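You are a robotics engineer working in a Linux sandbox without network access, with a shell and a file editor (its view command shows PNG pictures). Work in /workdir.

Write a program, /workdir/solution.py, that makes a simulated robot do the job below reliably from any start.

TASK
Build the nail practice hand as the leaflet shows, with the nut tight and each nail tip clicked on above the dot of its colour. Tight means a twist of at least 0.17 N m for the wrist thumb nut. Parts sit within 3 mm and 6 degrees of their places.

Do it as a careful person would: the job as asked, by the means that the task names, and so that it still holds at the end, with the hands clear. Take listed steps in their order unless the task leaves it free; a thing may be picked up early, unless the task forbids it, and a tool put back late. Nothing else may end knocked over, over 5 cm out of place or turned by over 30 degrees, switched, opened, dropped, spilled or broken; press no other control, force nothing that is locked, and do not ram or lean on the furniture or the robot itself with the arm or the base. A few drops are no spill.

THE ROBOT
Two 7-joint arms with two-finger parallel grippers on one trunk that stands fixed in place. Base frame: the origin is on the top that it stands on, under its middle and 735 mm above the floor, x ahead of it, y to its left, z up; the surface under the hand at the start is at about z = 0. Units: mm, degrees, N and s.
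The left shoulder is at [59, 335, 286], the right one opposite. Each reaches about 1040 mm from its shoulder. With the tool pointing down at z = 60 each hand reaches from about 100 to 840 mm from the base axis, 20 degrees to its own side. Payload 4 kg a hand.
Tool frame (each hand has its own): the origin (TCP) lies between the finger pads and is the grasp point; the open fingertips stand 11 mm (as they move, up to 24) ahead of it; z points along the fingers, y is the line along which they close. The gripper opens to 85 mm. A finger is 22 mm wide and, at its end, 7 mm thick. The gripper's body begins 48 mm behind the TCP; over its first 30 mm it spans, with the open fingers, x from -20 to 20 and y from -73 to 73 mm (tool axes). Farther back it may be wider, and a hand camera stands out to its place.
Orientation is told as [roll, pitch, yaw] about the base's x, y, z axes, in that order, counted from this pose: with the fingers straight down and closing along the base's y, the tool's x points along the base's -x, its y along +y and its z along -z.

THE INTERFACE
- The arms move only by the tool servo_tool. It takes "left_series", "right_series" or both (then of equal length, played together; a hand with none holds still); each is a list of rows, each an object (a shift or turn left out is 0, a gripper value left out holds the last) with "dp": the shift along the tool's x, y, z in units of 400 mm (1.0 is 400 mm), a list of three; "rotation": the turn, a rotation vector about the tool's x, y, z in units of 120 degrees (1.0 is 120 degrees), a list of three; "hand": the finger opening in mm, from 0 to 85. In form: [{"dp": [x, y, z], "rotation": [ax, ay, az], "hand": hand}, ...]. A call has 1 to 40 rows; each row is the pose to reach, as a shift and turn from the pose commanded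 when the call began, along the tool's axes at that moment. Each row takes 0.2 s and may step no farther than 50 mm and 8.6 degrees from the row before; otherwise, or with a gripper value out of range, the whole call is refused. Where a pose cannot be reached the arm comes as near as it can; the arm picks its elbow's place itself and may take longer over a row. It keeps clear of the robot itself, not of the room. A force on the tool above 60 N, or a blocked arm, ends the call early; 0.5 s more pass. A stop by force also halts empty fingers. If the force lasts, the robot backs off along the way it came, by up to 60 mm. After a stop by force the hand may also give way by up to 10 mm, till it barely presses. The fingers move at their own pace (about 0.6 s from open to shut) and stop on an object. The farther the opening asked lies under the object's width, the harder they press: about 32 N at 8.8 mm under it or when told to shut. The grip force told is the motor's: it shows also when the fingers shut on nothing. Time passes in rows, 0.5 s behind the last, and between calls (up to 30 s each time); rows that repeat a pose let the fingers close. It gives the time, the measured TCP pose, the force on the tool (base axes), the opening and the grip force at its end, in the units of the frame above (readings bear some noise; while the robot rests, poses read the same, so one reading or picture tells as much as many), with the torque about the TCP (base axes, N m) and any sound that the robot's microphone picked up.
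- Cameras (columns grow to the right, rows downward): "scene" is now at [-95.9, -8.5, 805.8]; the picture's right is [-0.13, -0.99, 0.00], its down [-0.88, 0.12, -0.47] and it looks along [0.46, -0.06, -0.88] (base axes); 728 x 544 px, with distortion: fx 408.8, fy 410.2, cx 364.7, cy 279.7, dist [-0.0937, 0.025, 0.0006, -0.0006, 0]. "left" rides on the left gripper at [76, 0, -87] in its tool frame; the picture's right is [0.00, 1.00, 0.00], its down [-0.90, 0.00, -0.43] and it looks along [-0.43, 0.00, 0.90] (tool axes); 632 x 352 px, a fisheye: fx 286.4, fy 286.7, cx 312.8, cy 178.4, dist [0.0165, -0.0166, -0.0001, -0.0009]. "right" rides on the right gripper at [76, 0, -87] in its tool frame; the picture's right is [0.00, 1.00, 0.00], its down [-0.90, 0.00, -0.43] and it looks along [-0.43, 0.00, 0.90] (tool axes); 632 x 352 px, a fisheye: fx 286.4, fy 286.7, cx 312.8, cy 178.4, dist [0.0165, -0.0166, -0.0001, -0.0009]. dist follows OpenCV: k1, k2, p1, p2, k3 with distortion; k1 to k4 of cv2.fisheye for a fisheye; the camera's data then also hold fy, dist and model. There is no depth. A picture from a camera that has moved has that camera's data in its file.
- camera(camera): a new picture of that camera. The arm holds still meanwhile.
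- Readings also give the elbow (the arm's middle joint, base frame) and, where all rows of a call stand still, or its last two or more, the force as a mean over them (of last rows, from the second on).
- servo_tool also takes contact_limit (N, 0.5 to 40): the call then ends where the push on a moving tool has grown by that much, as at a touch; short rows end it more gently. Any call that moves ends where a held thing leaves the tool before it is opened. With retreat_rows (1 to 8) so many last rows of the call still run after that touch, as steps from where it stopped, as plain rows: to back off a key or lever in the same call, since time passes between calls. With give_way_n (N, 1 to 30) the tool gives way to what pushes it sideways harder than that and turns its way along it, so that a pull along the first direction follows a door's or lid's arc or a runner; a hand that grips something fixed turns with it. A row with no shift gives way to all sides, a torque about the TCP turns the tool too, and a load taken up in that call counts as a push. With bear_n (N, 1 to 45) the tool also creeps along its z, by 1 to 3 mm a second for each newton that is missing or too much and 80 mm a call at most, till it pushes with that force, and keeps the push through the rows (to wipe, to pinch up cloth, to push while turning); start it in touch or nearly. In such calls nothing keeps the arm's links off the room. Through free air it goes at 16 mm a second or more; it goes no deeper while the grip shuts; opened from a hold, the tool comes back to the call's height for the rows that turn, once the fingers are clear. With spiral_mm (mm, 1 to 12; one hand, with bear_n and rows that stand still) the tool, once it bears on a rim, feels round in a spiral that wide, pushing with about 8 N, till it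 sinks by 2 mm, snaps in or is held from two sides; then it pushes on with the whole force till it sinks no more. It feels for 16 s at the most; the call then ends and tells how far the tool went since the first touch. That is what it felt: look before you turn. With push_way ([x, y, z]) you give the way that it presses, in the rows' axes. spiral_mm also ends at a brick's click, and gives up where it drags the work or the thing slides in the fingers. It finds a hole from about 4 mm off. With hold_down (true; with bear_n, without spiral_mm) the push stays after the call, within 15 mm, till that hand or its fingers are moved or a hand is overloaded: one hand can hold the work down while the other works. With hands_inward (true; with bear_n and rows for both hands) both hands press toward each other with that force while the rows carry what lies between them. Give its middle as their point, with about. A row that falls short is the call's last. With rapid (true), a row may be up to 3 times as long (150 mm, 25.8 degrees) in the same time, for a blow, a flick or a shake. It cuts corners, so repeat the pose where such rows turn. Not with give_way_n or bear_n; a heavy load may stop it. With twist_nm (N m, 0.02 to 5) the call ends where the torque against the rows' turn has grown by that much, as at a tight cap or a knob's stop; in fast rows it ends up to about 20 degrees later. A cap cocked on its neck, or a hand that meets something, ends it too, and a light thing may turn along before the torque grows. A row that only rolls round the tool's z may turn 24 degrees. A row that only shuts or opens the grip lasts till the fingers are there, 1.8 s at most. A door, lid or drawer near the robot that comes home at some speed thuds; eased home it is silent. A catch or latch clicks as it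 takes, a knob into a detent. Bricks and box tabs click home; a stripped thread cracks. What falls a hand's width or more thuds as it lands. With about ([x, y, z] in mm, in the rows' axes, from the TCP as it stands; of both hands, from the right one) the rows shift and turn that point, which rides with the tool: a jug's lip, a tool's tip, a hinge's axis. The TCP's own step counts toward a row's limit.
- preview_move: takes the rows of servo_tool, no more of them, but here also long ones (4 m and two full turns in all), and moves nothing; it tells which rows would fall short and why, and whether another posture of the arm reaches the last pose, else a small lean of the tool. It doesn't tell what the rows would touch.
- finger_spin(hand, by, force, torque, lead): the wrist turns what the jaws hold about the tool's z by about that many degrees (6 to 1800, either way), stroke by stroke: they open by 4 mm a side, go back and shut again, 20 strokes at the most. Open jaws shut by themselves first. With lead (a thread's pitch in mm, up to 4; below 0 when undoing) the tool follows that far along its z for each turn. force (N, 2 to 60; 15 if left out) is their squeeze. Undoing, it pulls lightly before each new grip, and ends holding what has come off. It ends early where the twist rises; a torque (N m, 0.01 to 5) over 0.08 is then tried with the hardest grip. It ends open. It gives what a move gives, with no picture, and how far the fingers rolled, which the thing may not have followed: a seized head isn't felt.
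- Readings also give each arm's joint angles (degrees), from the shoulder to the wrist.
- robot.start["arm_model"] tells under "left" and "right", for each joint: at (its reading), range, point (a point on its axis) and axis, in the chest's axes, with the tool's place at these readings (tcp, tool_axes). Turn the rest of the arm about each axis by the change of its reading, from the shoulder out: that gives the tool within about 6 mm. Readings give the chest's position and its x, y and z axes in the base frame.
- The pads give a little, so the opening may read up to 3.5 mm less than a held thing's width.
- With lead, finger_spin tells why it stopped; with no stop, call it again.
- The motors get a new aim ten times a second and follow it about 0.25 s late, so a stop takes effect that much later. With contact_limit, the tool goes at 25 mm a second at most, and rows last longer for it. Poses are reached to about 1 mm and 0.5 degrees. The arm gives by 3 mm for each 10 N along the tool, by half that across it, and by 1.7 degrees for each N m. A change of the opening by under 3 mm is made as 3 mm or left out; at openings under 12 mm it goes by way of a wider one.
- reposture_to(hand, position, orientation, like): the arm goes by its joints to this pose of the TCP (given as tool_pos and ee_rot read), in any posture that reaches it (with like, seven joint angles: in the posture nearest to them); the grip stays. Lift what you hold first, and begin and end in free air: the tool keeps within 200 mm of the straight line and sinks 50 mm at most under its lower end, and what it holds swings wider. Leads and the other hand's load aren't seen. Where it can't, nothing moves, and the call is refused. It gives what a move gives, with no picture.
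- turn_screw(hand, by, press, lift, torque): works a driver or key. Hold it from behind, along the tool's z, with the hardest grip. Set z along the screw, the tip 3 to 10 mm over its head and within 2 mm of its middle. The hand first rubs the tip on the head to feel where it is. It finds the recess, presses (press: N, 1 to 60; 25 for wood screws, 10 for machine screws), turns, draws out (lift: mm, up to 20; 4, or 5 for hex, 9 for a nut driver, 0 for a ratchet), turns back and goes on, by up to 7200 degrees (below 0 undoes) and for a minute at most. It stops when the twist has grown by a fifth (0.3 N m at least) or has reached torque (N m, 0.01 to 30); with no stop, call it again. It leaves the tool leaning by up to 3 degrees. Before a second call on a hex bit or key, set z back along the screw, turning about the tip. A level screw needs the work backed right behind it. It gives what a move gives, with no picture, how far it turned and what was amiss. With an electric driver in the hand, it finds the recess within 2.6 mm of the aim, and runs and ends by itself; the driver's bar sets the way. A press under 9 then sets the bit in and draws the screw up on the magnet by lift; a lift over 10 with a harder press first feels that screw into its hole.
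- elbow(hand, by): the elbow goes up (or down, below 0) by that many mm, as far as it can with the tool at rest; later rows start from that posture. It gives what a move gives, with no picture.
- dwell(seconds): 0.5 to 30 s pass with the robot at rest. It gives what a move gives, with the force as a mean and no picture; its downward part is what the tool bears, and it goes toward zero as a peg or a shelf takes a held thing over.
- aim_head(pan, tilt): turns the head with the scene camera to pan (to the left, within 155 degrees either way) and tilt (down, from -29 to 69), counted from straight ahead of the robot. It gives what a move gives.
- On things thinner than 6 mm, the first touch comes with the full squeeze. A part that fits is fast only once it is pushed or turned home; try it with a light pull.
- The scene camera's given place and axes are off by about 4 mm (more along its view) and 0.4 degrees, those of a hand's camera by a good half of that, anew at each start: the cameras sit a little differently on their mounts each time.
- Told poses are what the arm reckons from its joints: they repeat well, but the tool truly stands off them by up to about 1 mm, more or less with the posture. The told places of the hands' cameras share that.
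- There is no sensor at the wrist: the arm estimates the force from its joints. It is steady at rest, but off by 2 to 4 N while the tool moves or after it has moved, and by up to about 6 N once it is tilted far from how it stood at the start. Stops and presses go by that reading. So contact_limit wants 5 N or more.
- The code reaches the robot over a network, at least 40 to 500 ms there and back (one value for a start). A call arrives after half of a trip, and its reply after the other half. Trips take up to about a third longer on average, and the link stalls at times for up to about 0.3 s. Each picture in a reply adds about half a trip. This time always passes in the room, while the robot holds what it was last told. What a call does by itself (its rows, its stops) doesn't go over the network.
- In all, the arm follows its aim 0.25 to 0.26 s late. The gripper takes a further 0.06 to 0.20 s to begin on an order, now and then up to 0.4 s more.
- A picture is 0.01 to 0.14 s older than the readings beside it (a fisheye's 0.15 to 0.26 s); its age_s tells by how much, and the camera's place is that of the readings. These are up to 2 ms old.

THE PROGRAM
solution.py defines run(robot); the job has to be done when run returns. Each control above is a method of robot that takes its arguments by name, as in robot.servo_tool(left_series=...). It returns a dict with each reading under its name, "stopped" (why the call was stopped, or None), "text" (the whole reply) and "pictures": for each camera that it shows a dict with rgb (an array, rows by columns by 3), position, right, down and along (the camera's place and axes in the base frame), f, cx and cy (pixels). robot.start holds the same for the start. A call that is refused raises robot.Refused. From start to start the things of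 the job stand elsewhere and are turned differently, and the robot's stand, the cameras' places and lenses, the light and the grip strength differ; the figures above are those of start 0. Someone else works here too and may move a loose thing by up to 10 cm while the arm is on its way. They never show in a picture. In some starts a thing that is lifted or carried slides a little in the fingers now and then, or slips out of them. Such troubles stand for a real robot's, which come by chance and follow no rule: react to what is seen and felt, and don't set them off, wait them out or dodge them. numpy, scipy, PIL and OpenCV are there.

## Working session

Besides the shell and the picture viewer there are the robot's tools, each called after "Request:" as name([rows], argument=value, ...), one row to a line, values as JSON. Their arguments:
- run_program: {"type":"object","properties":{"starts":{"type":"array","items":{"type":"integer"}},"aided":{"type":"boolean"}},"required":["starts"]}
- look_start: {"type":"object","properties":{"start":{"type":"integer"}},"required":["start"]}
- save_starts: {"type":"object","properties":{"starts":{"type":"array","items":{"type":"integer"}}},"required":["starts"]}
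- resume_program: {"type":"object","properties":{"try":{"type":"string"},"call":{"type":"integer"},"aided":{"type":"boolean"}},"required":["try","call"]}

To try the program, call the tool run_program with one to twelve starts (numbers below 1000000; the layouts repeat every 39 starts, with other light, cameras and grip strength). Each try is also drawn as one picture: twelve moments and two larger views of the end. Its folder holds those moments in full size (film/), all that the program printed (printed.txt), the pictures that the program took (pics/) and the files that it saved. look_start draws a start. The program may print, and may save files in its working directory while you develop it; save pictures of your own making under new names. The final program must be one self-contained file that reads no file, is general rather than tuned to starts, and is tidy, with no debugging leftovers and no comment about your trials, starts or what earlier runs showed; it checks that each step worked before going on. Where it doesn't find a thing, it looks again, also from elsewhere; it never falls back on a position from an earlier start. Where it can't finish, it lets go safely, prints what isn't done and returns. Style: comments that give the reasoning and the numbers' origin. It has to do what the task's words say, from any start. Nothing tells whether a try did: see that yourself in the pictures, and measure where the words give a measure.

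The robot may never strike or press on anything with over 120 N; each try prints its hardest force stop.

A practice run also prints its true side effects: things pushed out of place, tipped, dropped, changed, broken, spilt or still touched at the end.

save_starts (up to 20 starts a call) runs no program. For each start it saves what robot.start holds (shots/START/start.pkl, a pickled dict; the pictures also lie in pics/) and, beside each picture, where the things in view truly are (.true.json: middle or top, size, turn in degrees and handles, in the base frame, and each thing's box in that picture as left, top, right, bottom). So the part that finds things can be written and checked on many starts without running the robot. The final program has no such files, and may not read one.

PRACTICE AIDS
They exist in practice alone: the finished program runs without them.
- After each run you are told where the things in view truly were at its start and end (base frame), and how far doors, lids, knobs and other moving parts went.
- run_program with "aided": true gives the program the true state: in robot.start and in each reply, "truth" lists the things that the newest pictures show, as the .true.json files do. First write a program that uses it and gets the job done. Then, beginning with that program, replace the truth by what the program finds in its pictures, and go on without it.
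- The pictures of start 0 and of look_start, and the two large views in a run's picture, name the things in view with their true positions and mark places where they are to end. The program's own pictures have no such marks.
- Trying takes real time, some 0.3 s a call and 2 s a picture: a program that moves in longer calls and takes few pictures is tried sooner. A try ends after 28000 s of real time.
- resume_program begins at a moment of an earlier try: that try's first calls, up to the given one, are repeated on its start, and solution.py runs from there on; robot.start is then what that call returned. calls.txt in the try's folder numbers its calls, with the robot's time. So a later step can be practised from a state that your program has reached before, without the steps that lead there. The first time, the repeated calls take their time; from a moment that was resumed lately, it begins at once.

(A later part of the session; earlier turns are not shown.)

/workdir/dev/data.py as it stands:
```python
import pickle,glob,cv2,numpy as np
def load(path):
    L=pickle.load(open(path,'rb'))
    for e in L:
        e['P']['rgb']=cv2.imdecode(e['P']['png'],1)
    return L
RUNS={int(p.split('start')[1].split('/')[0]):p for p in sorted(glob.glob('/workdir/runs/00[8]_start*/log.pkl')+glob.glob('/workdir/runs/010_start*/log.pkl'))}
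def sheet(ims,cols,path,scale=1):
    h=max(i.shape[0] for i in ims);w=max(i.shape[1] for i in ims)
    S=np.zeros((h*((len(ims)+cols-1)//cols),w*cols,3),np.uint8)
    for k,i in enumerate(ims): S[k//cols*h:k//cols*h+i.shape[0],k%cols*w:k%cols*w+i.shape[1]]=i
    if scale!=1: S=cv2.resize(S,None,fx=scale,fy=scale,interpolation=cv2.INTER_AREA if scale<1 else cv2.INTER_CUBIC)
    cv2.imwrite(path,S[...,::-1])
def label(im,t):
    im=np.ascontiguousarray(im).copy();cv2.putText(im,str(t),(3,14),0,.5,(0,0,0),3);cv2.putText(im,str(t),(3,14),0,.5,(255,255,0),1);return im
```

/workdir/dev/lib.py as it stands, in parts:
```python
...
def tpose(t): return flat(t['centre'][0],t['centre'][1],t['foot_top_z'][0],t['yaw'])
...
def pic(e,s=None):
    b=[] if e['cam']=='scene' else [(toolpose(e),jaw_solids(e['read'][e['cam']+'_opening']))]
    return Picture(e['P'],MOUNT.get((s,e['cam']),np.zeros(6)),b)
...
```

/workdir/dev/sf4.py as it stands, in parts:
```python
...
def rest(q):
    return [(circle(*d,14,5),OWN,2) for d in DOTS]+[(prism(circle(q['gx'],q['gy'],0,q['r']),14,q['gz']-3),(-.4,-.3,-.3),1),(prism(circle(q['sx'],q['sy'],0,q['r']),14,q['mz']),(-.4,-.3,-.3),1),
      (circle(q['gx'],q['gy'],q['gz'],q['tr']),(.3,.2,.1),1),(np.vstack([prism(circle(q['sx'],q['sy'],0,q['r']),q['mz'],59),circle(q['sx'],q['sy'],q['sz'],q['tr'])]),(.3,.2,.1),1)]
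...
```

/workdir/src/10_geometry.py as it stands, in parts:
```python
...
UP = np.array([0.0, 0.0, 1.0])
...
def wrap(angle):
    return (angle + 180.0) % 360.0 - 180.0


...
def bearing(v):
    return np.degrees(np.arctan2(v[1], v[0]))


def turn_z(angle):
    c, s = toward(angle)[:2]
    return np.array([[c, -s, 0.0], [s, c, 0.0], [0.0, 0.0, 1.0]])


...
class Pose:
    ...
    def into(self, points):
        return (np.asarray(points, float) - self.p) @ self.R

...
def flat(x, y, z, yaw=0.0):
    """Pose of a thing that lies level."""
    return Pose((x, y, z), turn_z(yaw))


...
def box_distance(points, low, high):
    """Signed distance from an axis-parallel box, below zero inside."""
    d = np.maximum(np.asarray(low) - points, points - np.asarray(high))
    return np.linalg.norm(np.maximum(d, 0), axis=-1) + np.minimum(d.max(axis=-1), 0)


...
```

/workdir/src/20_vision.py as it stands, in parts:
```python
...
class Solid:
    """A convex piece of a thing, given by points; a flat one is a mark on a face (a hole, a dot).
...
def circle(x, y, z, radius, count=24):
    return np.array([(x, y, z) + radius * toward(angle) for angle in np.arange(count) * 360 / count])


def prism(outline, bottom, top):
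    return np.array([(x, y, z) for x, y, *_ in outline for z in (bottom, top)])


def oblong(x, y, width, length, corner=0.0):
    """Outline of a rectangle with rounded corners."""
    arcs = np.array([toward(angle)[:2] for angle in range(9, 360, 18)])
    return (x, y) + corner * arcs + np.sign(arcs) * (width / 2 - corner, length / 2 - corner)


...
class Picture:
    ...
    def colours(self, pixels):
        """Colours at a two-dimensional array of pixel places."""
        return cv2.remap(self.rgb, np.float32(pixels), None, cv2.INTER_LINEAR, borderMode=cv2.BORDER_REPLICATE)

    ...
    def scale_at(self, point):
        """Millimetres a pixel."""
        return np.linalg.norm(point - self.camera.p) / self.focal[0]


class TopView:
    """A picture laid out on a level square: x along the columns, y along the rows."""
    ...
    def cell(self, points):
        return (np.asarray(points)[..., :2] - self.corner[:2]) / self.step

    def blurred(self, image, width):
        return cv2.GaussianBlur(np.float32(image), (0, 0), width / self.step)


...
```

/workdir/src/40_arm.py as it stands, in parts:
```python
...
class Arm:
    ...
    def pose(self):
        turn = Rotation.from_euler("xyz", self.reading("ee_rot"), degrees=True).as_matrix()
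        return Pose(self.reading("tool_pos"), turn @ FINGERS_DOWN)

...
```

View /workdir/tmp/a.png

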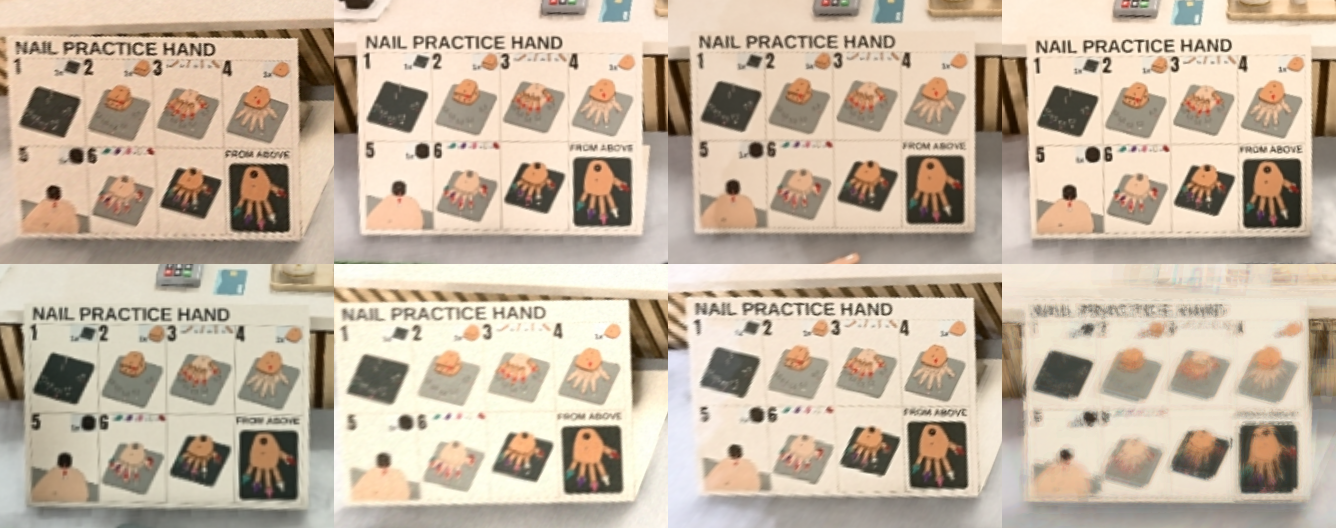

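```bash
cd /workdir/dev && python3 - <<'E'
import pickle,numpy as np,cv2
R=pickle.load(open('../tmp/leaf.pkl','rb'))
M=np.mean([r.mean(2)/np.percentile(r.mean(2)[50:230,40:290],85) for r in R],0)
M=cv2.GaussianBlur(M,(0,0),5)
for z in range(240,10,-20):
    print(''.join(str(int(np.clip((M[int((300-z)/1.25),int((x+250)/1.5)]-.2)/.8*9.99,0,9))) for x in range(-200,201,20)))
OUT=np.array([[-14.2, 59.8], [-22.0, 57.9], [-29.9, 50.8], [-34.0, 42.0], [-38.8, 28.8], [-46.7, 0.0], [-48.7, -25.1], [-48.6, -41.1], [-44.9, -46.9], [-40.1, -50.1], [-20.1, -56.3], [7.1, -59.8], [30.3, -55.1], [36.8, -49.0], [44.1, -28.7], [50.7, -2.0], [48.7, 9.1], [40.0, 27.0], [30.1, 43.1], [22.3, 53.6], [10.1, 59.6]])
B=np.array([[-14.0, 59.1], [-21.8, 57.4], [-30.0, 51.0], [-34.2, 42.3], [-39.0, 29.0], [-46.9, 0.0], [-49.1, -25.3], [-49.0, -41.4], [-45.0, -46.9], [-39.9, -49.9], [-20.0, -56.1], [7.0, -59.4], [30.0, -54.5], [36.2, -48.3], [43.4, -28.3], [49.8, -2.0], [48.0, 9.0], [39.2, 26.5], [29.5, 42.2], [21.9, 52.6], [10.0, 58.8]])+[.55,0]
print([tuple(float(v) for v in p) for p in ((OUT+B)/2).round(1)])
E
```

```text
777777777777777999998
899757998778998799987
998999999999999999897
832369766897677986787
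511268555785557866667
643487656887669866688
899978888999999988888
899757999999999856558
999999888996555525328
985799676673324635328
777887555875438622217
877778887999999622337
[(-13.8, 59.4), (-21.6, 57.6), (-29.7, 50.9), (-33.8, 42.2), (-38.6, 28.9), (-46.5, 0.0), (-48.6, -25.2), (-48.5, -41.2), (-44.7, -46.9), (-39.7, -50.0), (-19.8, -56.2), (7.3, -59.6), (30.4, -54.8), (36.8, -48.6), (44.0, -28.5), (50.5, -2.0), (48.6, 9.0), (39.9, 26.8), (30.1, 42.7), (22.4, 53.1), (10.3, 59.2)]
```

```bash
cd /workdir && cat > src/25_parts.py <<'E'


# --------------------------------------------------------------------------
# The kit, as measured in calibrated pictures. Each frame has its origin under the part's middle;
# fingers and nail tips point along -y.
# --------------------------------------------------------------------------
SKIN, HOLE, WHITE = (1.07, -0.43, -0.43), (-0.3, -0.1, 0.0), (-0.4, 0.0, 0.7)
DARK, GREEN = (-0.1, -0.3, -0.1), (-0.6, 1.0, -0.4)

HAND_OUTLINE = np.array([
    (22.4, 53.1), (10.3, 59.2), (-13.8, 59.4), (-21.6, 57.6), (-29.7, 50.9), (-33.8, 42.2), (-38.6, 28.9),
    (-46.5, 0.0), (-48.6, -25.2), (-48.5, -41.2), (-44.7, -46.9), (-39.7, -50.0), (-19.8, -56.2), (7.3, -59.6),
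    (30.4, -54.8), (36.8, -48.6), (44.0, -28.5), (50.5, -2.0), (48.6, 9.0), (39.9, 26.8), (30.1, 42.7)])
BLOCK_OUTLINE = np.vstack([HAND_OUTLINE[:8], [(-48.9, -26.0), (27.4, -26.0), (27.4, 47.2)]])
PIN_HOLES = np.array([(-8.05, -6.7), (-4.05, 33.3)])  # in palm and back alike; the second takes the stud
LEDGE, BLOCK_TOP, BACK_TOP = 10.0, 22.4, 9.0  # the fingers lie on the palm's ledge, the back on its block
PEG_TOP, RING_TOP, NAIL_BED, TENON_TOP = 22.5, 10.0, 9.0, 12.0
RING_FROM_END, TENON_FROM_END, SOCKET = 8.2, 12.6, 4.0  # the socket lies off the tip's middle, to its blunt end

FINGER_SIZES = {"thumb": (71.0, 21.7), "finger": (89.1, 17.6), "long finger": (103.1, 17.8),
                "little finger": (75.0, 15.4)}
# From the thumb to the little finger: kind, peg on the palm, direction, dot on the rest.
DIGITS = [("thumb", (39.2, 0.0), 55.9, (85.7, 6.8)), ("finger", (27.2, -45.2), 20.9, (46.7, -81.4)),
          ("long finger", (6.0, -49.2), 5.9, (4.6, -104.7)), ("finger", (-16.2, -46.1), -9.1, (-42.1, -87.1)),
          ("little finger", (-38.3, -39.1), -26.1, (-83.0, -59.6))]
HUES = {"red": 359.0, "pink": 339.0, "purple": 278.0, "teal": 175.0}  # and white, which has none
TIPS = [f"{colour} tip" for colour in (*HUES, "white")]

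REST_SIZE, REST_TOP, GUIDE_TOP, STUD_TOP = (196.0, 232.0), 14.0, 47.0, 62.0
PALM_ON_REST = flat(-11.9, 46.35, REST_TOP)
TRAY_SIZE, TRAY_FLOOR, TRAY_RIM = (280.0, 240.0), 4.0, 9.0

# The leaflet stands like an easel. Its print, in brightness 0 to 9, in squares of 20 mm from the top down:
LEAFLET_PRINT = """777777777777777999998 899757998778998799987 998999999999999999897 832369766897677986787
                   511268555785557866667 643487656887669866688 899978888999999988888 899757999999999856558
                   999999888996555525328 985799676673324635328 777887555875438622217 877778887999999622337"""
LEAFLET_FOOT, LEAFLET_SLOPE, LEAFLET_TOP = -96.0, 0.64, 265.0


def ring_of(kind):
    return np.array([0.0, FINGER_SIZES[kind][0] / 2 - RING_FROM_END, 0.0])


def tenon_of(kind):
    return np.array([0.0, TENON_FROM_END - FINGER_SIZES[kind][0] / 2, 0.0])


def finger_shape(kind):
    length, width = FINGER_SIZES[kind]
    ring, tenon, end = ring_of(kind)[1], tenon_of(kind)[1], -length / 2

    def section(y, breadth, height):
        return [(side * across * breadth / 2, y, up * height) for side in (1, -1)
                for across, up in ((0.87, 0.0), (1.0, 0.57), (0.68, 0.85), (0.25, 1.0))]

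    knuckles = ring - 16.0 - 0.1 * length, ring + 37.8 - 0.85 * length
    return [Solid(prism(circle(0, ring, 0, 9.2), 0, RING_TOP), SKIN),
            Solid(section(ring - 6, 11.5 + 0.2 * width, 10.7) + section(knuckles[0], width, 16.6)
                  + section(knuckles[1], width, 16.6), SKIN),
            Solid(section(knuckles[1], width, 10.0) + section(end + 7, 0.87 * width, 10.0)
                  + section(end + 2, 0.7 * width, 9.0) + section(end, 0.43 * width, 6.3), SKIN),
            Solid(circle(0, ring, RING_TOP, 3.3), HOLE, 2.0),
            Solid(prism(oblong(0, tenon, 5.1, 8.1), NAIL_BED, TENON_TOP), WHITE, 2.0)]


def tip_shape():
    """An egg, blunt toward the knuckle, with upright sides under a dome."""
    half = [(1.3, 12.2), (3.4, 11.5), (5.2, 9.65), (6.6, 6.1), (7.1, 1.0), (6.55, -4.05), (5.3, -8.1),
            (3.85, -10.65), (1.65, -12.2)]
    return [Solid([(side * x * across, y * along, z) for x, y in half for side in (1, -1) for across, along, z in
                   ((0.98, 0.98, 0.0), (1.0, 1.0, 4.8), (0.8, 0.88, 6.6), (0.3, 0.5, 8.0))], OWN)]


def rest_shape():
    solids = [Solid(prism(oblong(0, 0, *REST_SIZE, 16), 0, REST_TOP), DARK, 0.5)]
    solids += [Solid(circle(*dot, REST_TOP, 5.0), OWN, 2.0) for *_, dot in DIGITS]
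    for kind, _, direction, dot in DIGITS:  # a cradle with two cheeks lies 21 mm short of each dot
        cradle = prism(oblong(0, 21, FINGER_SIZES[kind][1] + 7, 14), REST_TOP, REST_TOP + LEDGE + 6)
        solids.append(Solid(flat(*dot, 0, direction).out(cradle)))
    return solids + [Solid(PALM_ON_REST.out(prism(circle(*hole, 0, 3.0, 8), 0, top - REST_TOP)))
                     for hole, top in zip(PIN_HOLES, (GUIDE_TOP, STUD_TOP))]


def rim_shape():
    width, length = TRAY_SIZE
    bars = [oblong(side * (width / 2 - 2.5), 0, 5, length - 12) for side in (1, -1)]
    bars += [oblong(0, side * (length / 2 - 2.5), width - 12, 5) for side in (1, -1)]
    bars += [circle(a * (width / 2 - 8), b * (length / 2 - 8), 0, 6, 8) for a in (1, -1) for b in (1, -1)]
    return [Solid(prism(bar, 0, TRAY_RIM)) for bar in bars]


SHAPES = {
    "rest": rest_shape(),
    "rim": rim_shape(),
    "leaflet": [Solid([(x, y, z) for x in (-210, 210) for y, z in (
        (LEAFLET_FOOT, 0), (LEAFLET_FOOT + LEAFLET_SLOPE * LEAFLET_TOP, LEAFLET_TOP), (100, LEAFLET_TOP), (100, 0))])],
    "palm": [Solid(prism(HAND_OUTLINE, 0, LEDGE), SKIN), Solid(prism(BLOCK_OUTLINE, 0, BLOCK_TOP), SKIN),
             *(Solid(circle(*hole, BLOCK_TOP, 3.3), HOLE, 2.0) for hole in PIN_HOLES),
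             *(Solid(np.vstack([prism(circle(*peg, 0, 2.85, 12), LEDGE, PEG_TOP - 1.5),
                                circle(*peg, PEG_TOP, 1.9, 12)]), WHITE) for _, peg, *_ in DIGITS)],
    "back": [Solid(prism(HAND_OUTLINE, 0, BACK_TOP), SKIN),
             *(Solid(circle(*hole, BACK_TOP, 3.3), HOLE, 2.0) for hole in PIN_HOLES)],
    "nut": [Solid(prism(circle(0, 0, 0, 12.2), 0, 14.0), DARK), Solid(circle(0, 0, 14.0, 3.15), HOLE, 2.0)],
    **{kind: finger_shape(kind) for kind in FINGER_SIZES},
    **{kind: tip_shape() for kind in TIPS},
}
E
cat > src/30_find.py <<'E'


# --------------------------------------------------------------------------
# Finding things in a picture without knowing where they are
# --------------------------------------------------------------------------
WORK_AREA = np.array([450.0, 100.0, 0.0]), 1400.0  # middle and side of a square that holds all the arms reach


def balanced(view):
    """The view's colours with the light's cast taken out: the table top is grey."""
    rgb = view.rgb[view.shown]
    level = rgb.mean(1, keepdims=True)
    grey = (np.ptp(rgb, axis=1) < 0.16 * level[:, 0]) & (level[:, 0] > 90) & (level[:, 0] < 248)
    return view.rgb / (np.median(rgb[grey] / level[grey], 0) if grey.sum() > 200 else 1.0)


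def hue_and_chroma(rgb):
    red, green, blue = np.moveaxis(np.asarray(rgb, float), -1, 0)
    a, b = red - (green + blue) / 2, 0.866 * (green - blue)
    return np.degrees(np.arctan2(b, a)) % 360, np.hypot(a, b)


def find_slabs(view, size, inside):
    """Poses of rectangles that have an edge along their sides and `inside` true within; likeliest first."""
    shade = view.blurred(np.log(view.rgb + 20), 1.5)
    middle, best, turn = (np.array(view.shown.shape) - 1) / 2, -np.ones(view.shown.shape), np.zeros(view.shown.shape)
    width, length = np.round(np.array(size) / view.step).astype(int)
    for yaw in range(0, 180, 4):
        spin = cv2.getRotationMatrix2D(tuple(middle), yaw, 1.0)
        turned, filled, shown = (cv2.warpAffine(np.float32(image), spin, view.shown.shape, borderMode=border)
                                 for image, border in ((shade, cv2.BORDER_REPLICATE), (inside, 0), (view.shown, 0)))
        sides = []
        for axis, span, window in ((1, width, (3, int(0.85 * length))), (0, length, (int(0.85 * width), 3))):
            # A tenth in brightness from cell to cell is a full edge; what is hidden counts as a third of one.
            edge = np.minimum(np.abs(np.gradient(turned, axis=axis)).max(2) / 0.1, 1)
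            edge = cv2.blur(ndimage.maximum_filter1d(edge, 3, axis) * shown + 0.3 * (1 - shown), window)
            sides += [np.roll(edge, span // 2, axis), np.roll(edge, -(span // 2), axis)]
        box = int(0.9 * width), int(0.9 * length)
        score = np.prod(sides, 0) ** 0.25 * cv2.blur(filled * shown, box) / np.maximum(cv2.blur(shown, box), 0.6)
        score = cv2.warpAffine(score, spin, view.shown.shape, flags=cv2.WARP_INVERSE_MAP + cv2.INTER_LINEAR)
        turn[score > best], best = yaw, np.maximum(score, best)
    rows, columns = np.nonzero((best == ndimage.maximum_filter(best, int(min(width, length)))) & (best > 0.2))
    return [flat(*view.place((columns[k], rows[k]))[:2], 0, turn[rows[k], columns[k]])
            for k in np.argsort(-best[rows, columns])[:3]]


def level_spread(shift, height=0.5, turn=5.0):
    """For `fit`: a thing that lies level."""
    return [shift, shift, height, 0.05, 0.05, turn]


def find_rest(picture, centre, size):
    """The rest is the dark slab; its dots tell which way round it lies."""
    view = TopView(picture, (*centre[:2], 10.0), size, 3.0)
    level = view.rgb.mean(2)
    dark = (level < 0.8 * np.percentile(level[view.shown], 75)) & (hue_and_chroma(balanced(view))[1] < 30)
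    skin = is_skin(balanced(view))  # what is built on it so far
    fits = [fit([picture], SHAPES["rest"], slab * flat(0, 0, 0, turn), level_spread(6), reach=9)
            for slab in find_slabs(view, REST_SIZE, dark + 0.6 * skin) for turn in (0, 180)]
    return max(fits, key=lambda found: found.match * found.seen ** 0.3, default=Fit(flat(*centre)))


def tray_shape(tint):
    return [Solid(prism(oblong(0, 0, *TRAY_SIZE, 12), 0, TRAY_RIM), tint)]


def find_trays(picture, rest):
    """The green and the grey tray, as (shape, pose): their floors and rims matter to the jaws."""
    view = TopView(picture, WORK_AREA[0] + 6 * UP, WORK_AREA[1], 3.0)
    hue, chroma = hue_and_chroma(balanced(view))
    free = box_distance(rest.into(view.place(np.indices(hue.shape).T))[..., :2], (-98, -116), (98, 116)) > 0
    trays = []
    for tint, inside in ((GREEN, (chroma > 12) & (hue > 70) & (hue < 160)),
                         (DARK, (chroma < 12) & (view.rgb.mean(2) > 60) & (view.rgb.mean(2) < 200) & free)):
        for slab in find_slabs(view, TRAY_SIZE, inside)[:1]:
            trays.append((tray_shape(tint), fit([picture], tray_shape(tint), slab, level_spread(5), reach=8).pose))
    return trays


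def find_leaflet(picture):
    """(likeness, pose): the print is laid over the picture for every place and turn."""
    shades = np.array([[int(digit) for digit in row] for row in LEAFLET_PRINT.split()], float)
    shades = (shades - shades.mean()) / shades.std()
    heights = 240.0 - 20.0 * np.arange(len(shades))
    views = [TopView(picture, WORK_AREA[0] + z * UP, WORK_AREA[1] + 400, 5.0) for z in heights]
    layers = [view.blurred(view.rgb.mean(2), 7.0) for view in views]
    best = (0.0, None)
    margin, count = 56, len(layers[0])  # the print reaches 280 mm from its middle at the most
    for yaw in range(0, 360, 4):
        product = total = squares = 0.0
        for row, layer, z in zip(shades, layers, heights):
            for shade, x in zip(row, range(-200, 201, 20)):
                a, b, _ = np.round(turn_z(yaw) @ (x, LEAFLET_FOOT + LEAFLET_SLOPE * z, 0) / 5.0).astype(int) + margin
                patch = layer[b:b + count - 2 * margin:2, a:a + count - 2 * margin:2]
                product, total, squares = product + shade * patch, total + patch, squares + patch ** 2
        likeness = product / shades.size / np.sqrt(squares / shades.size - (total / shades.size) ** 2 + 50)
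        row, column = np.unravel_index(likeness.argmax(), likeness.shape)
        if likeness[row, column] > best[0]:
            best = likeness[row, column], flat(*views[0].place(2 * np.array([column, row]) + margin)[:2], 0, yaw)
    return best


def is_skin(rgb):
    hue, chroma = hue_and_chroma(rgb)
    return (chroma > 20) & (hue > 8) & (hue < 66)


def colour_name(rgb):
    hue, chroma = hue_and_chroma(rgb)
    gaps = {name: abs(wrap(hue - HUES[name])) for name in HUES}
    return min(gaps, key=gaps.get) if chroma > 22 and min(gaps.values()) < 20 else "white"


def blobs(view, mask, least, most):
    """(middle, direction of the long axis, length, width, cells) of each patch of `least` to `most` mm2."""
    mask = ndimage.binary_opening(mask & view.shown, iterations=1 if view.step > 1.2 else 2)
    labels, _ = ndimage.label(mask)
    for k, window in enumerate(ndimage.find_objects(labels)):
        cells = np.argwhere(ndimage.binary_fill_holes(labels[window] == k + 1)) + (window[0].start, window[1].start)
        if least < len(cells) * view.step ** 2 < most:
            points = view.place(cells[:, ::-1])
            axes = np.linalg.eigh(np.cov(points[:, :2].T))[1]
            width, length = np.ptp(points[:, :2] @ axes, axis=0) + view.step
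            yield points.mean(0), bearing(axes[:, 1]), length, width, tuple(cells.T)


def guess_parts(view):
    """For each patch of a part's colour and size: its middle and the (kind, turn) it might be."""
    rgb = balanced(view)
    hue, chroma = hue_and_chroma(view.blurred(rgb, 0.8))
    level = view.blurred(rgb.mean(2), 0.8)
    window = 2 * int(22 / view.step) + 1

    def against_ground(image):
        return image - cv2.medianBlur(np.uint8(np.clip(image, 0, 255)), window)

    for middle, axis, length, width, _ in blobs(view, is_skin(view.blurred(rgb, 0.8)), 700, 15000):
        if width > 70 and length < 150:
            yield middle, [(kind, axis + turn + way) for kind in ("palm", "back")
                           for way in (90, -90) for turn in (-20, 0, 20)]
        elif width < 40:
            yield middle, [(kind, axis + way) for kind, size in FINGER_SIZES.items()
                           for way in (90, -90) if abs(length - size[0] - 2) < 14]
    # The white tip is cream: warmer than the table even where it is no brighter.
    pale = view.blurred(against_ground(level) + 1.5 * against_ground(rgb[..., 0] - rgb[..., 2] + 128), 1.2)
    masks = [(chroma > 22) & (np.abs(wrap(hue - middle)) < half) for middle, half in ((342, 26), (282, 32), (178, 22))]
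    masks.append((pale > np.maximum(0.45 * ndimage.maximum_filter(pale, window // 2), 7)) & (chroma < 38))
    for mask in masks:
        for middle, axis, length, width, cells in blobs(view, mask, 110, 560):
            kind = colour_name(np.median(rgb[cells], 0)) + " tip"
            if length < 38 and (mask is masks[-1]) == (kind == "white tip"):
                yield middle, [(kind, axis + 90), (kind, axis - 90)]
    ground = level - against_ground(level)
    for middle, _, length, width, _ in blobs(view, (level < 0.62 * ground) & (chroma < 35) & (ground > 90), 300, 1100):
        if length < 45:
            yield middle, [("nut", 0.0)]


def merit(found):
    """Which of two fits to the same patch is the better: mirror images differ only in their scatter."""
    return found.match - found.scatter


def on_bare_ground(view, rgb, kind, pose):
    """Whether table, tray or rest lies round the part, not the wood or print that has the same colours."""
    points = np.vstack([solid.points for solid in SHAPES[kind]])
    cells = view.cell(pose.out(circle(0, 0, 0, 1) * (np.abs(points).max(0) + 12)))
    rows, columns = np.clip(np.round(cells[:, ::-1]).astype(int), 0, len(rgb) - 1).T
    hue, chroma = hue_and_chroma(rgb[rows, columns])
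    return np.mean(((chroma < 16) | ((hue > 70) & (hue < 190))) & (rgb[rows, columns].mean(1) > 45)) > 0.65


def find_parts(picture, centre, size, ground):
    """All (kind, fit) in a square; `ground` gives the height of what a point lies over."""
    view = TopView(picture, (*centre[:2], 10.0), size, np.clip(0.8 * picture.scale_at(centre), 1.0, 1.6))
    rgb, found = balanced(view), []
    for middle, guesses in guess_parts(view):
        place = (*middle[:2], ground(middle))
        fits = [(kind, fit([picture], SHAPES[kind], flat(*place, yaw), level_spread(6, turn=15),
                           reach=9 if kind in ("palm", "back") else 5)) for kind, yaw in guesses]
        for kind, best in sorted(fits, key=lambda pair: -merit(pair[1]))[:1]:
            if best.seen > 0.7 and best.match > 0.5 and on_bare_ground(view, rgb, kind, best.pose):
                found.append((kind, best))
    return found
E
cat > dev/t_scene.py <<'E'
from lib import *
import time
KIND={'palm piece':'palm','hand back piece':'back','wrist thumb nut':'nut','practice thumb':'thumb','practice finger':'finger','practice finger0':'finger','practice finger1':'finger','practice long finger':'long finger','practice little finger':'little finger',**{c+' nail tip':c+' tip' for c in('red','pink','purple','teal','white')}}
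def err(P,t,mod=360):
    if t is None: return None
    T=tpose(t);return f'{np.linalg.norm((P.p-T.p)[:2]):.0f}/{(P.yaw-T.yaw+mod/2)%mod-mod/2:.0f}'
def compare(found,W,vis):
    out=[];left=list(found)
    for n,t in W.items():
        if n not in KIND: continue
        T=tpose(t);m=[f for f in left if np.linalg.norm((f[1].pose.p-T.p)[:2])<20]
        if not m:
            if vis(n,T): out.append(f'MISS {KIND[n]}')
            continue
        k,f=m[0];left.remove(m[0])
        if k!=KIND[n]: out.append(f'{KIND[n]} AS {k}')
        elif k!='nut' and abs(wrap(f.pose.yaw-T.yaw))>15: out.append(f'{k} yaw {wrap(f.pose.yaw-T.yaw):.0f}')
    return out+[f'FALSE {k} {f.pose.p[:2].round()} {f.match:.2f}' for k,f in left]
if __name__=='__main__':
  for s in [int(a) for a in sys.argv[1:]] or sorted(RUNS):
    L=load(RUNS[s]);e=L[0];p=pic(e);W=e['world'];t0=time.time()
    lk,lp=find_leaflet(p);t1=time.time();p.blinds.append((lp,SHAPES['leaflet']))
    r=find_rest(p,*WORK_AREA);t2=time.time();tr=find_trays(p,r.pose);t3=time.time()
    g=lambda q:4. if any(box_distance(T.into(q)[:2],(-140,-120),(140,120))<0 for _,T in tr) else 0.
    F=find_parts(p,*WORK_AREA,g);t4=time.time()
    Wl=L[-1]['world']
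    print(s,f'leaf {lk:.2f}',err(lp,W['practice hand leaflet']),f'rest {r.match:.2f}',err(r.pose,W['practice hand rest']),'trays',[err(T,Wl.get(n),180) for (_,T),n in zip(tr,('palm parts tray','finger parts tray'))],compare(F,W,lambda n,T:True),np.diff([t0,t1,t2,t3,t4]).round(1))
E
cd dev; python3 t_scene.py
```

```text
0 leaf 0.91 12/2 rest 0.94 10/-0 trays ['19/0', '5/0'] ['MISS palm', 'MISS back', 'MISS red tip', 'MISS teal tip', 'FALSE back [945. -53.] 0.93', 'FALSE back [812. -17.] 0.50', 'FALSE red tip [573. -16.] 0.66', 'FALSE pink tip [453.  61.] 0.75', 'FALSE white tip [  33. -394.] 0.67', 'FALSE white tip [ 123. -348.] 0.58', 'FALSE white tip [ 780. -102.] 0.61'] [1.3 1.6 2.7 2.2]
1 leaf 0.92 8/-1 rest 0.98 4/-0 trays ['9/-0', '2/-0'] ['red tip yaw 179', 'white tip yaw -175', 'FALSE red tip [351. 135.] 0.64', 'FALSE pink tip [234. 214.] 0.60', 'FALSE white tip [ 538. -105.] 0.52', 'FALSE white tip [-46. -54.] 0.53', 'FALSE white tip [268. 222.] 0.66', 'FALSE white tip [ 23. 312.] 0.62'] [1.2 1.5 2.9 2.6]
2 leaf 0.93 7/2 rest 0.94 7/0 trays ['8/-0', '8/0'] ['MISS palm', 'MISS back', 'MISS red tip', 'MISS nut', 'FALSE teal tip [455. -36.] 0.71', 'FALSE nut [742.  91.] 0.64'] [1.3 1.7 2.9 1.7]
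3 leaf 0.95 10/1 rest 0.96 8/0 trays ['10/-0', '6/-0'] ['MISS palm', 'MISS back', 'MISS red tip', 'MISS pink tip', 'FALSE pink tip [576. -51.] 0.67', 'FALSE red tip [651.  68.] 0.75', 'FALSE purple tip [527. -36.] 0.66', 'FALSE teal tip [481. -13.] 0.72', 'FALSE white tip [ 114. -575.] 0.59', 'FALSE white tip [  31. -401.] 0.56', 'FALSE white tip [  24. -318.] 0.51', 'FALSE white tip [616. -23.] 0.68', 'FALSE white tip [576. 142.] 0.64'] [1.3 1.6 3.  1.9]
4 leaf 0.95 2/-1 rest 0.99 6/-0 trays ['6/-0', '11/-0'] ['MISS nut', 'FALSE purple tip [258. 238.] 0.61', 'FALSE teal tip [301. 212.] 0.52', 'FALSE white tip [ 18. -38.] 0.52', 'FALSE white tip [ 24. 317.] 0.51'] [1.3 1.6 2.8 2.7]
5 leaf 0.93 6/-1 rest 0.99 6/0 trays ['8/-0', '8/-0'] ['FALSE white tip [506. -32.] 0.58', 'FALSE white tip [510. -14.] 0.79', 'FALSE white tip [431.  28.] 0.64', 'FALSE white tip [545. 213.] 0.76', 'FALSE white tip [220. 211.] 0.69'] [1.3 1.7 3.  2.6]
6 leaf 0.92 11/3 rest 0.91 15/-0 trays ['18/-1', '11/0'] ['MISS palm', 'MISS back', 'teal tip yaw -178', 'FALSE red tip [464.  24.] 0.59', 'FALSE pink tip [529. 155.] 0.54', 'FALSE purple tip [579. 141.] 0.66', 'FALSE teal tip [626. 118.] 0.66', 'FALSE white tip [-35. -27.] 0.56'] [1.4 1.7 3.  1.9]
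7 leaf 0.93 6/-1 rest 0.99 4/0 trays ['6/0', '5/0'] ['red tip yaw -176', 'FALSE red tip [306. 132.] 0.51', 'FALSE pink tip [196. 216.] 0.61', 'FALSE white tip [80. 37.] 0.52', 'FALSE white tip [386. 373.] 0.66', 'FALSE white tip [350. 372.] 0.75', 'FALSE white tip [217. 403.] 0.56', 'FALSE white tip [ 56. 453.] 0.51'] [1.3 1.7 2.9 2.6]
8 leaf 0.93 9/-1 rest 0.98 4/-0 trays ['6/-1', '4/-0'] ['MISS palm', 'teal tip yaw -175', 'MISS nut', 'FALSE red tip [326. 136.] 0.69', 'FALSE purple tip [228. 264.] 0.51', 'FALSE teal tip [254. 309.] 0.53', 'FALSE white tip [ 245. -194.] 0.51', 'FALSE white tip [83. 32.] 0.61', 'FALSE white tip [545. 352.] 0.54'] [1.4 1.7 2.9 1.9]
9 leaf 0.93 5/-1 rest 0.99 2/0 trays ['3/0', '1/0'] ['FALSE red tip [265. 179.] 0.74', 'FALSE purple tip [382. 287.] 0.66', 'FALSE teal tip [430. 267.] 0.77', 'FALSE white tip [ 113. -422.] 0.57', 'FALSE white tip [ -1. -51.] 0.54', 'FALSE white tip [ 21. -18.] 0.80', 'FALSE white tip [34. 85.] 0.51'] [1.2 1.5 2.8 2.2]
10 leaf 0.94 13/-1 rest 0.99 8/0 trays ['9/0', '8/-0'] ['FALSE pink tip [177. 203.] 0.60', 'FALSE white tip [  94. -301.] 0.50', 'FALSE white tip [537. -49.] 0.54', 'FALSE white tip [476. -43.] 0.51', 'FALSE white tip [228. 247.] 0.61', 'FALSE white tip [238. 371.] 0.59', 'FALSE white tip [ 68. 447.] 0.64', 'FALSE white tip [241. 656.] 0.58'] [1.2 1.5 2.9 2.5]
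11 leaf 0.92 8/1 rest 0.99 4/0 trays ['4/-0', '3/0'] ['purple tip yaw -179', 'FALSE pink tip [209. 222.] 0.64', 'FALSE white tip [-44. -64.] 0.54', 'FALSE white tip [86. 29.] 0.54', 'FALSE white tip [190. 172.] 0.61', 'FALSE white tip [242. 229.] 0.62'] [1.2 1.6 2.8 2.4]
12 leaf 0.93 15/0 rest 0.95 8/-1 trays ['6/-0', '11/-0'] ['palm AS back', 'white tip yaw 176', 'FALSE red tip [363. 115.] 0.63', 'FALSE purple tip [304. 267.] 0.53', 'FALSE teal tip [344. 300.] 0.53', 'FALSE white tip [ 114. -586.] 0.59', 'FALSE white tip [ 571. -147.] 0.51', 'FALSE white tip [566. -53.] 0.75', 'FALSE white tip [-58. -41.] 0.58', 'FALSE white tip [510. -44.] 0.55', 'FALSE white tip [71. 37.] 0.50', 'FALSE white tip [312. 229.] 0.54', 'FALSE white tip [249. 456.] 0.56', 'FALSE white tip [207. 632.] 0.61'] [1.3 1.6 2.7 2.5]
13 leaf 0.95 16/1 rest 0.48 39/84 trays ['17/1', '6/1'] ['MISS palm', 'MISS back', 'MISS red tip', 'FALSE pink tip [ 581. -143.] 0.51', 'FALSE red tip [672. -34.] 0.56', 'FALSE teal tip [493. -90.] 0.67', 'FALSE white tip [ 128. -353.] 0.72', 'FALSE white tip [  28. -316.] 0.51', 'FALSE white tip [174. -29.] 0.70', 'FALSE white tip [223. -28.] 0.58', 'FALSE white tip [273. -26.] 0.60', 'FALSE white tip [424.   4.] 0.60'] [1.3 1.6 2.9 1.9]
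```

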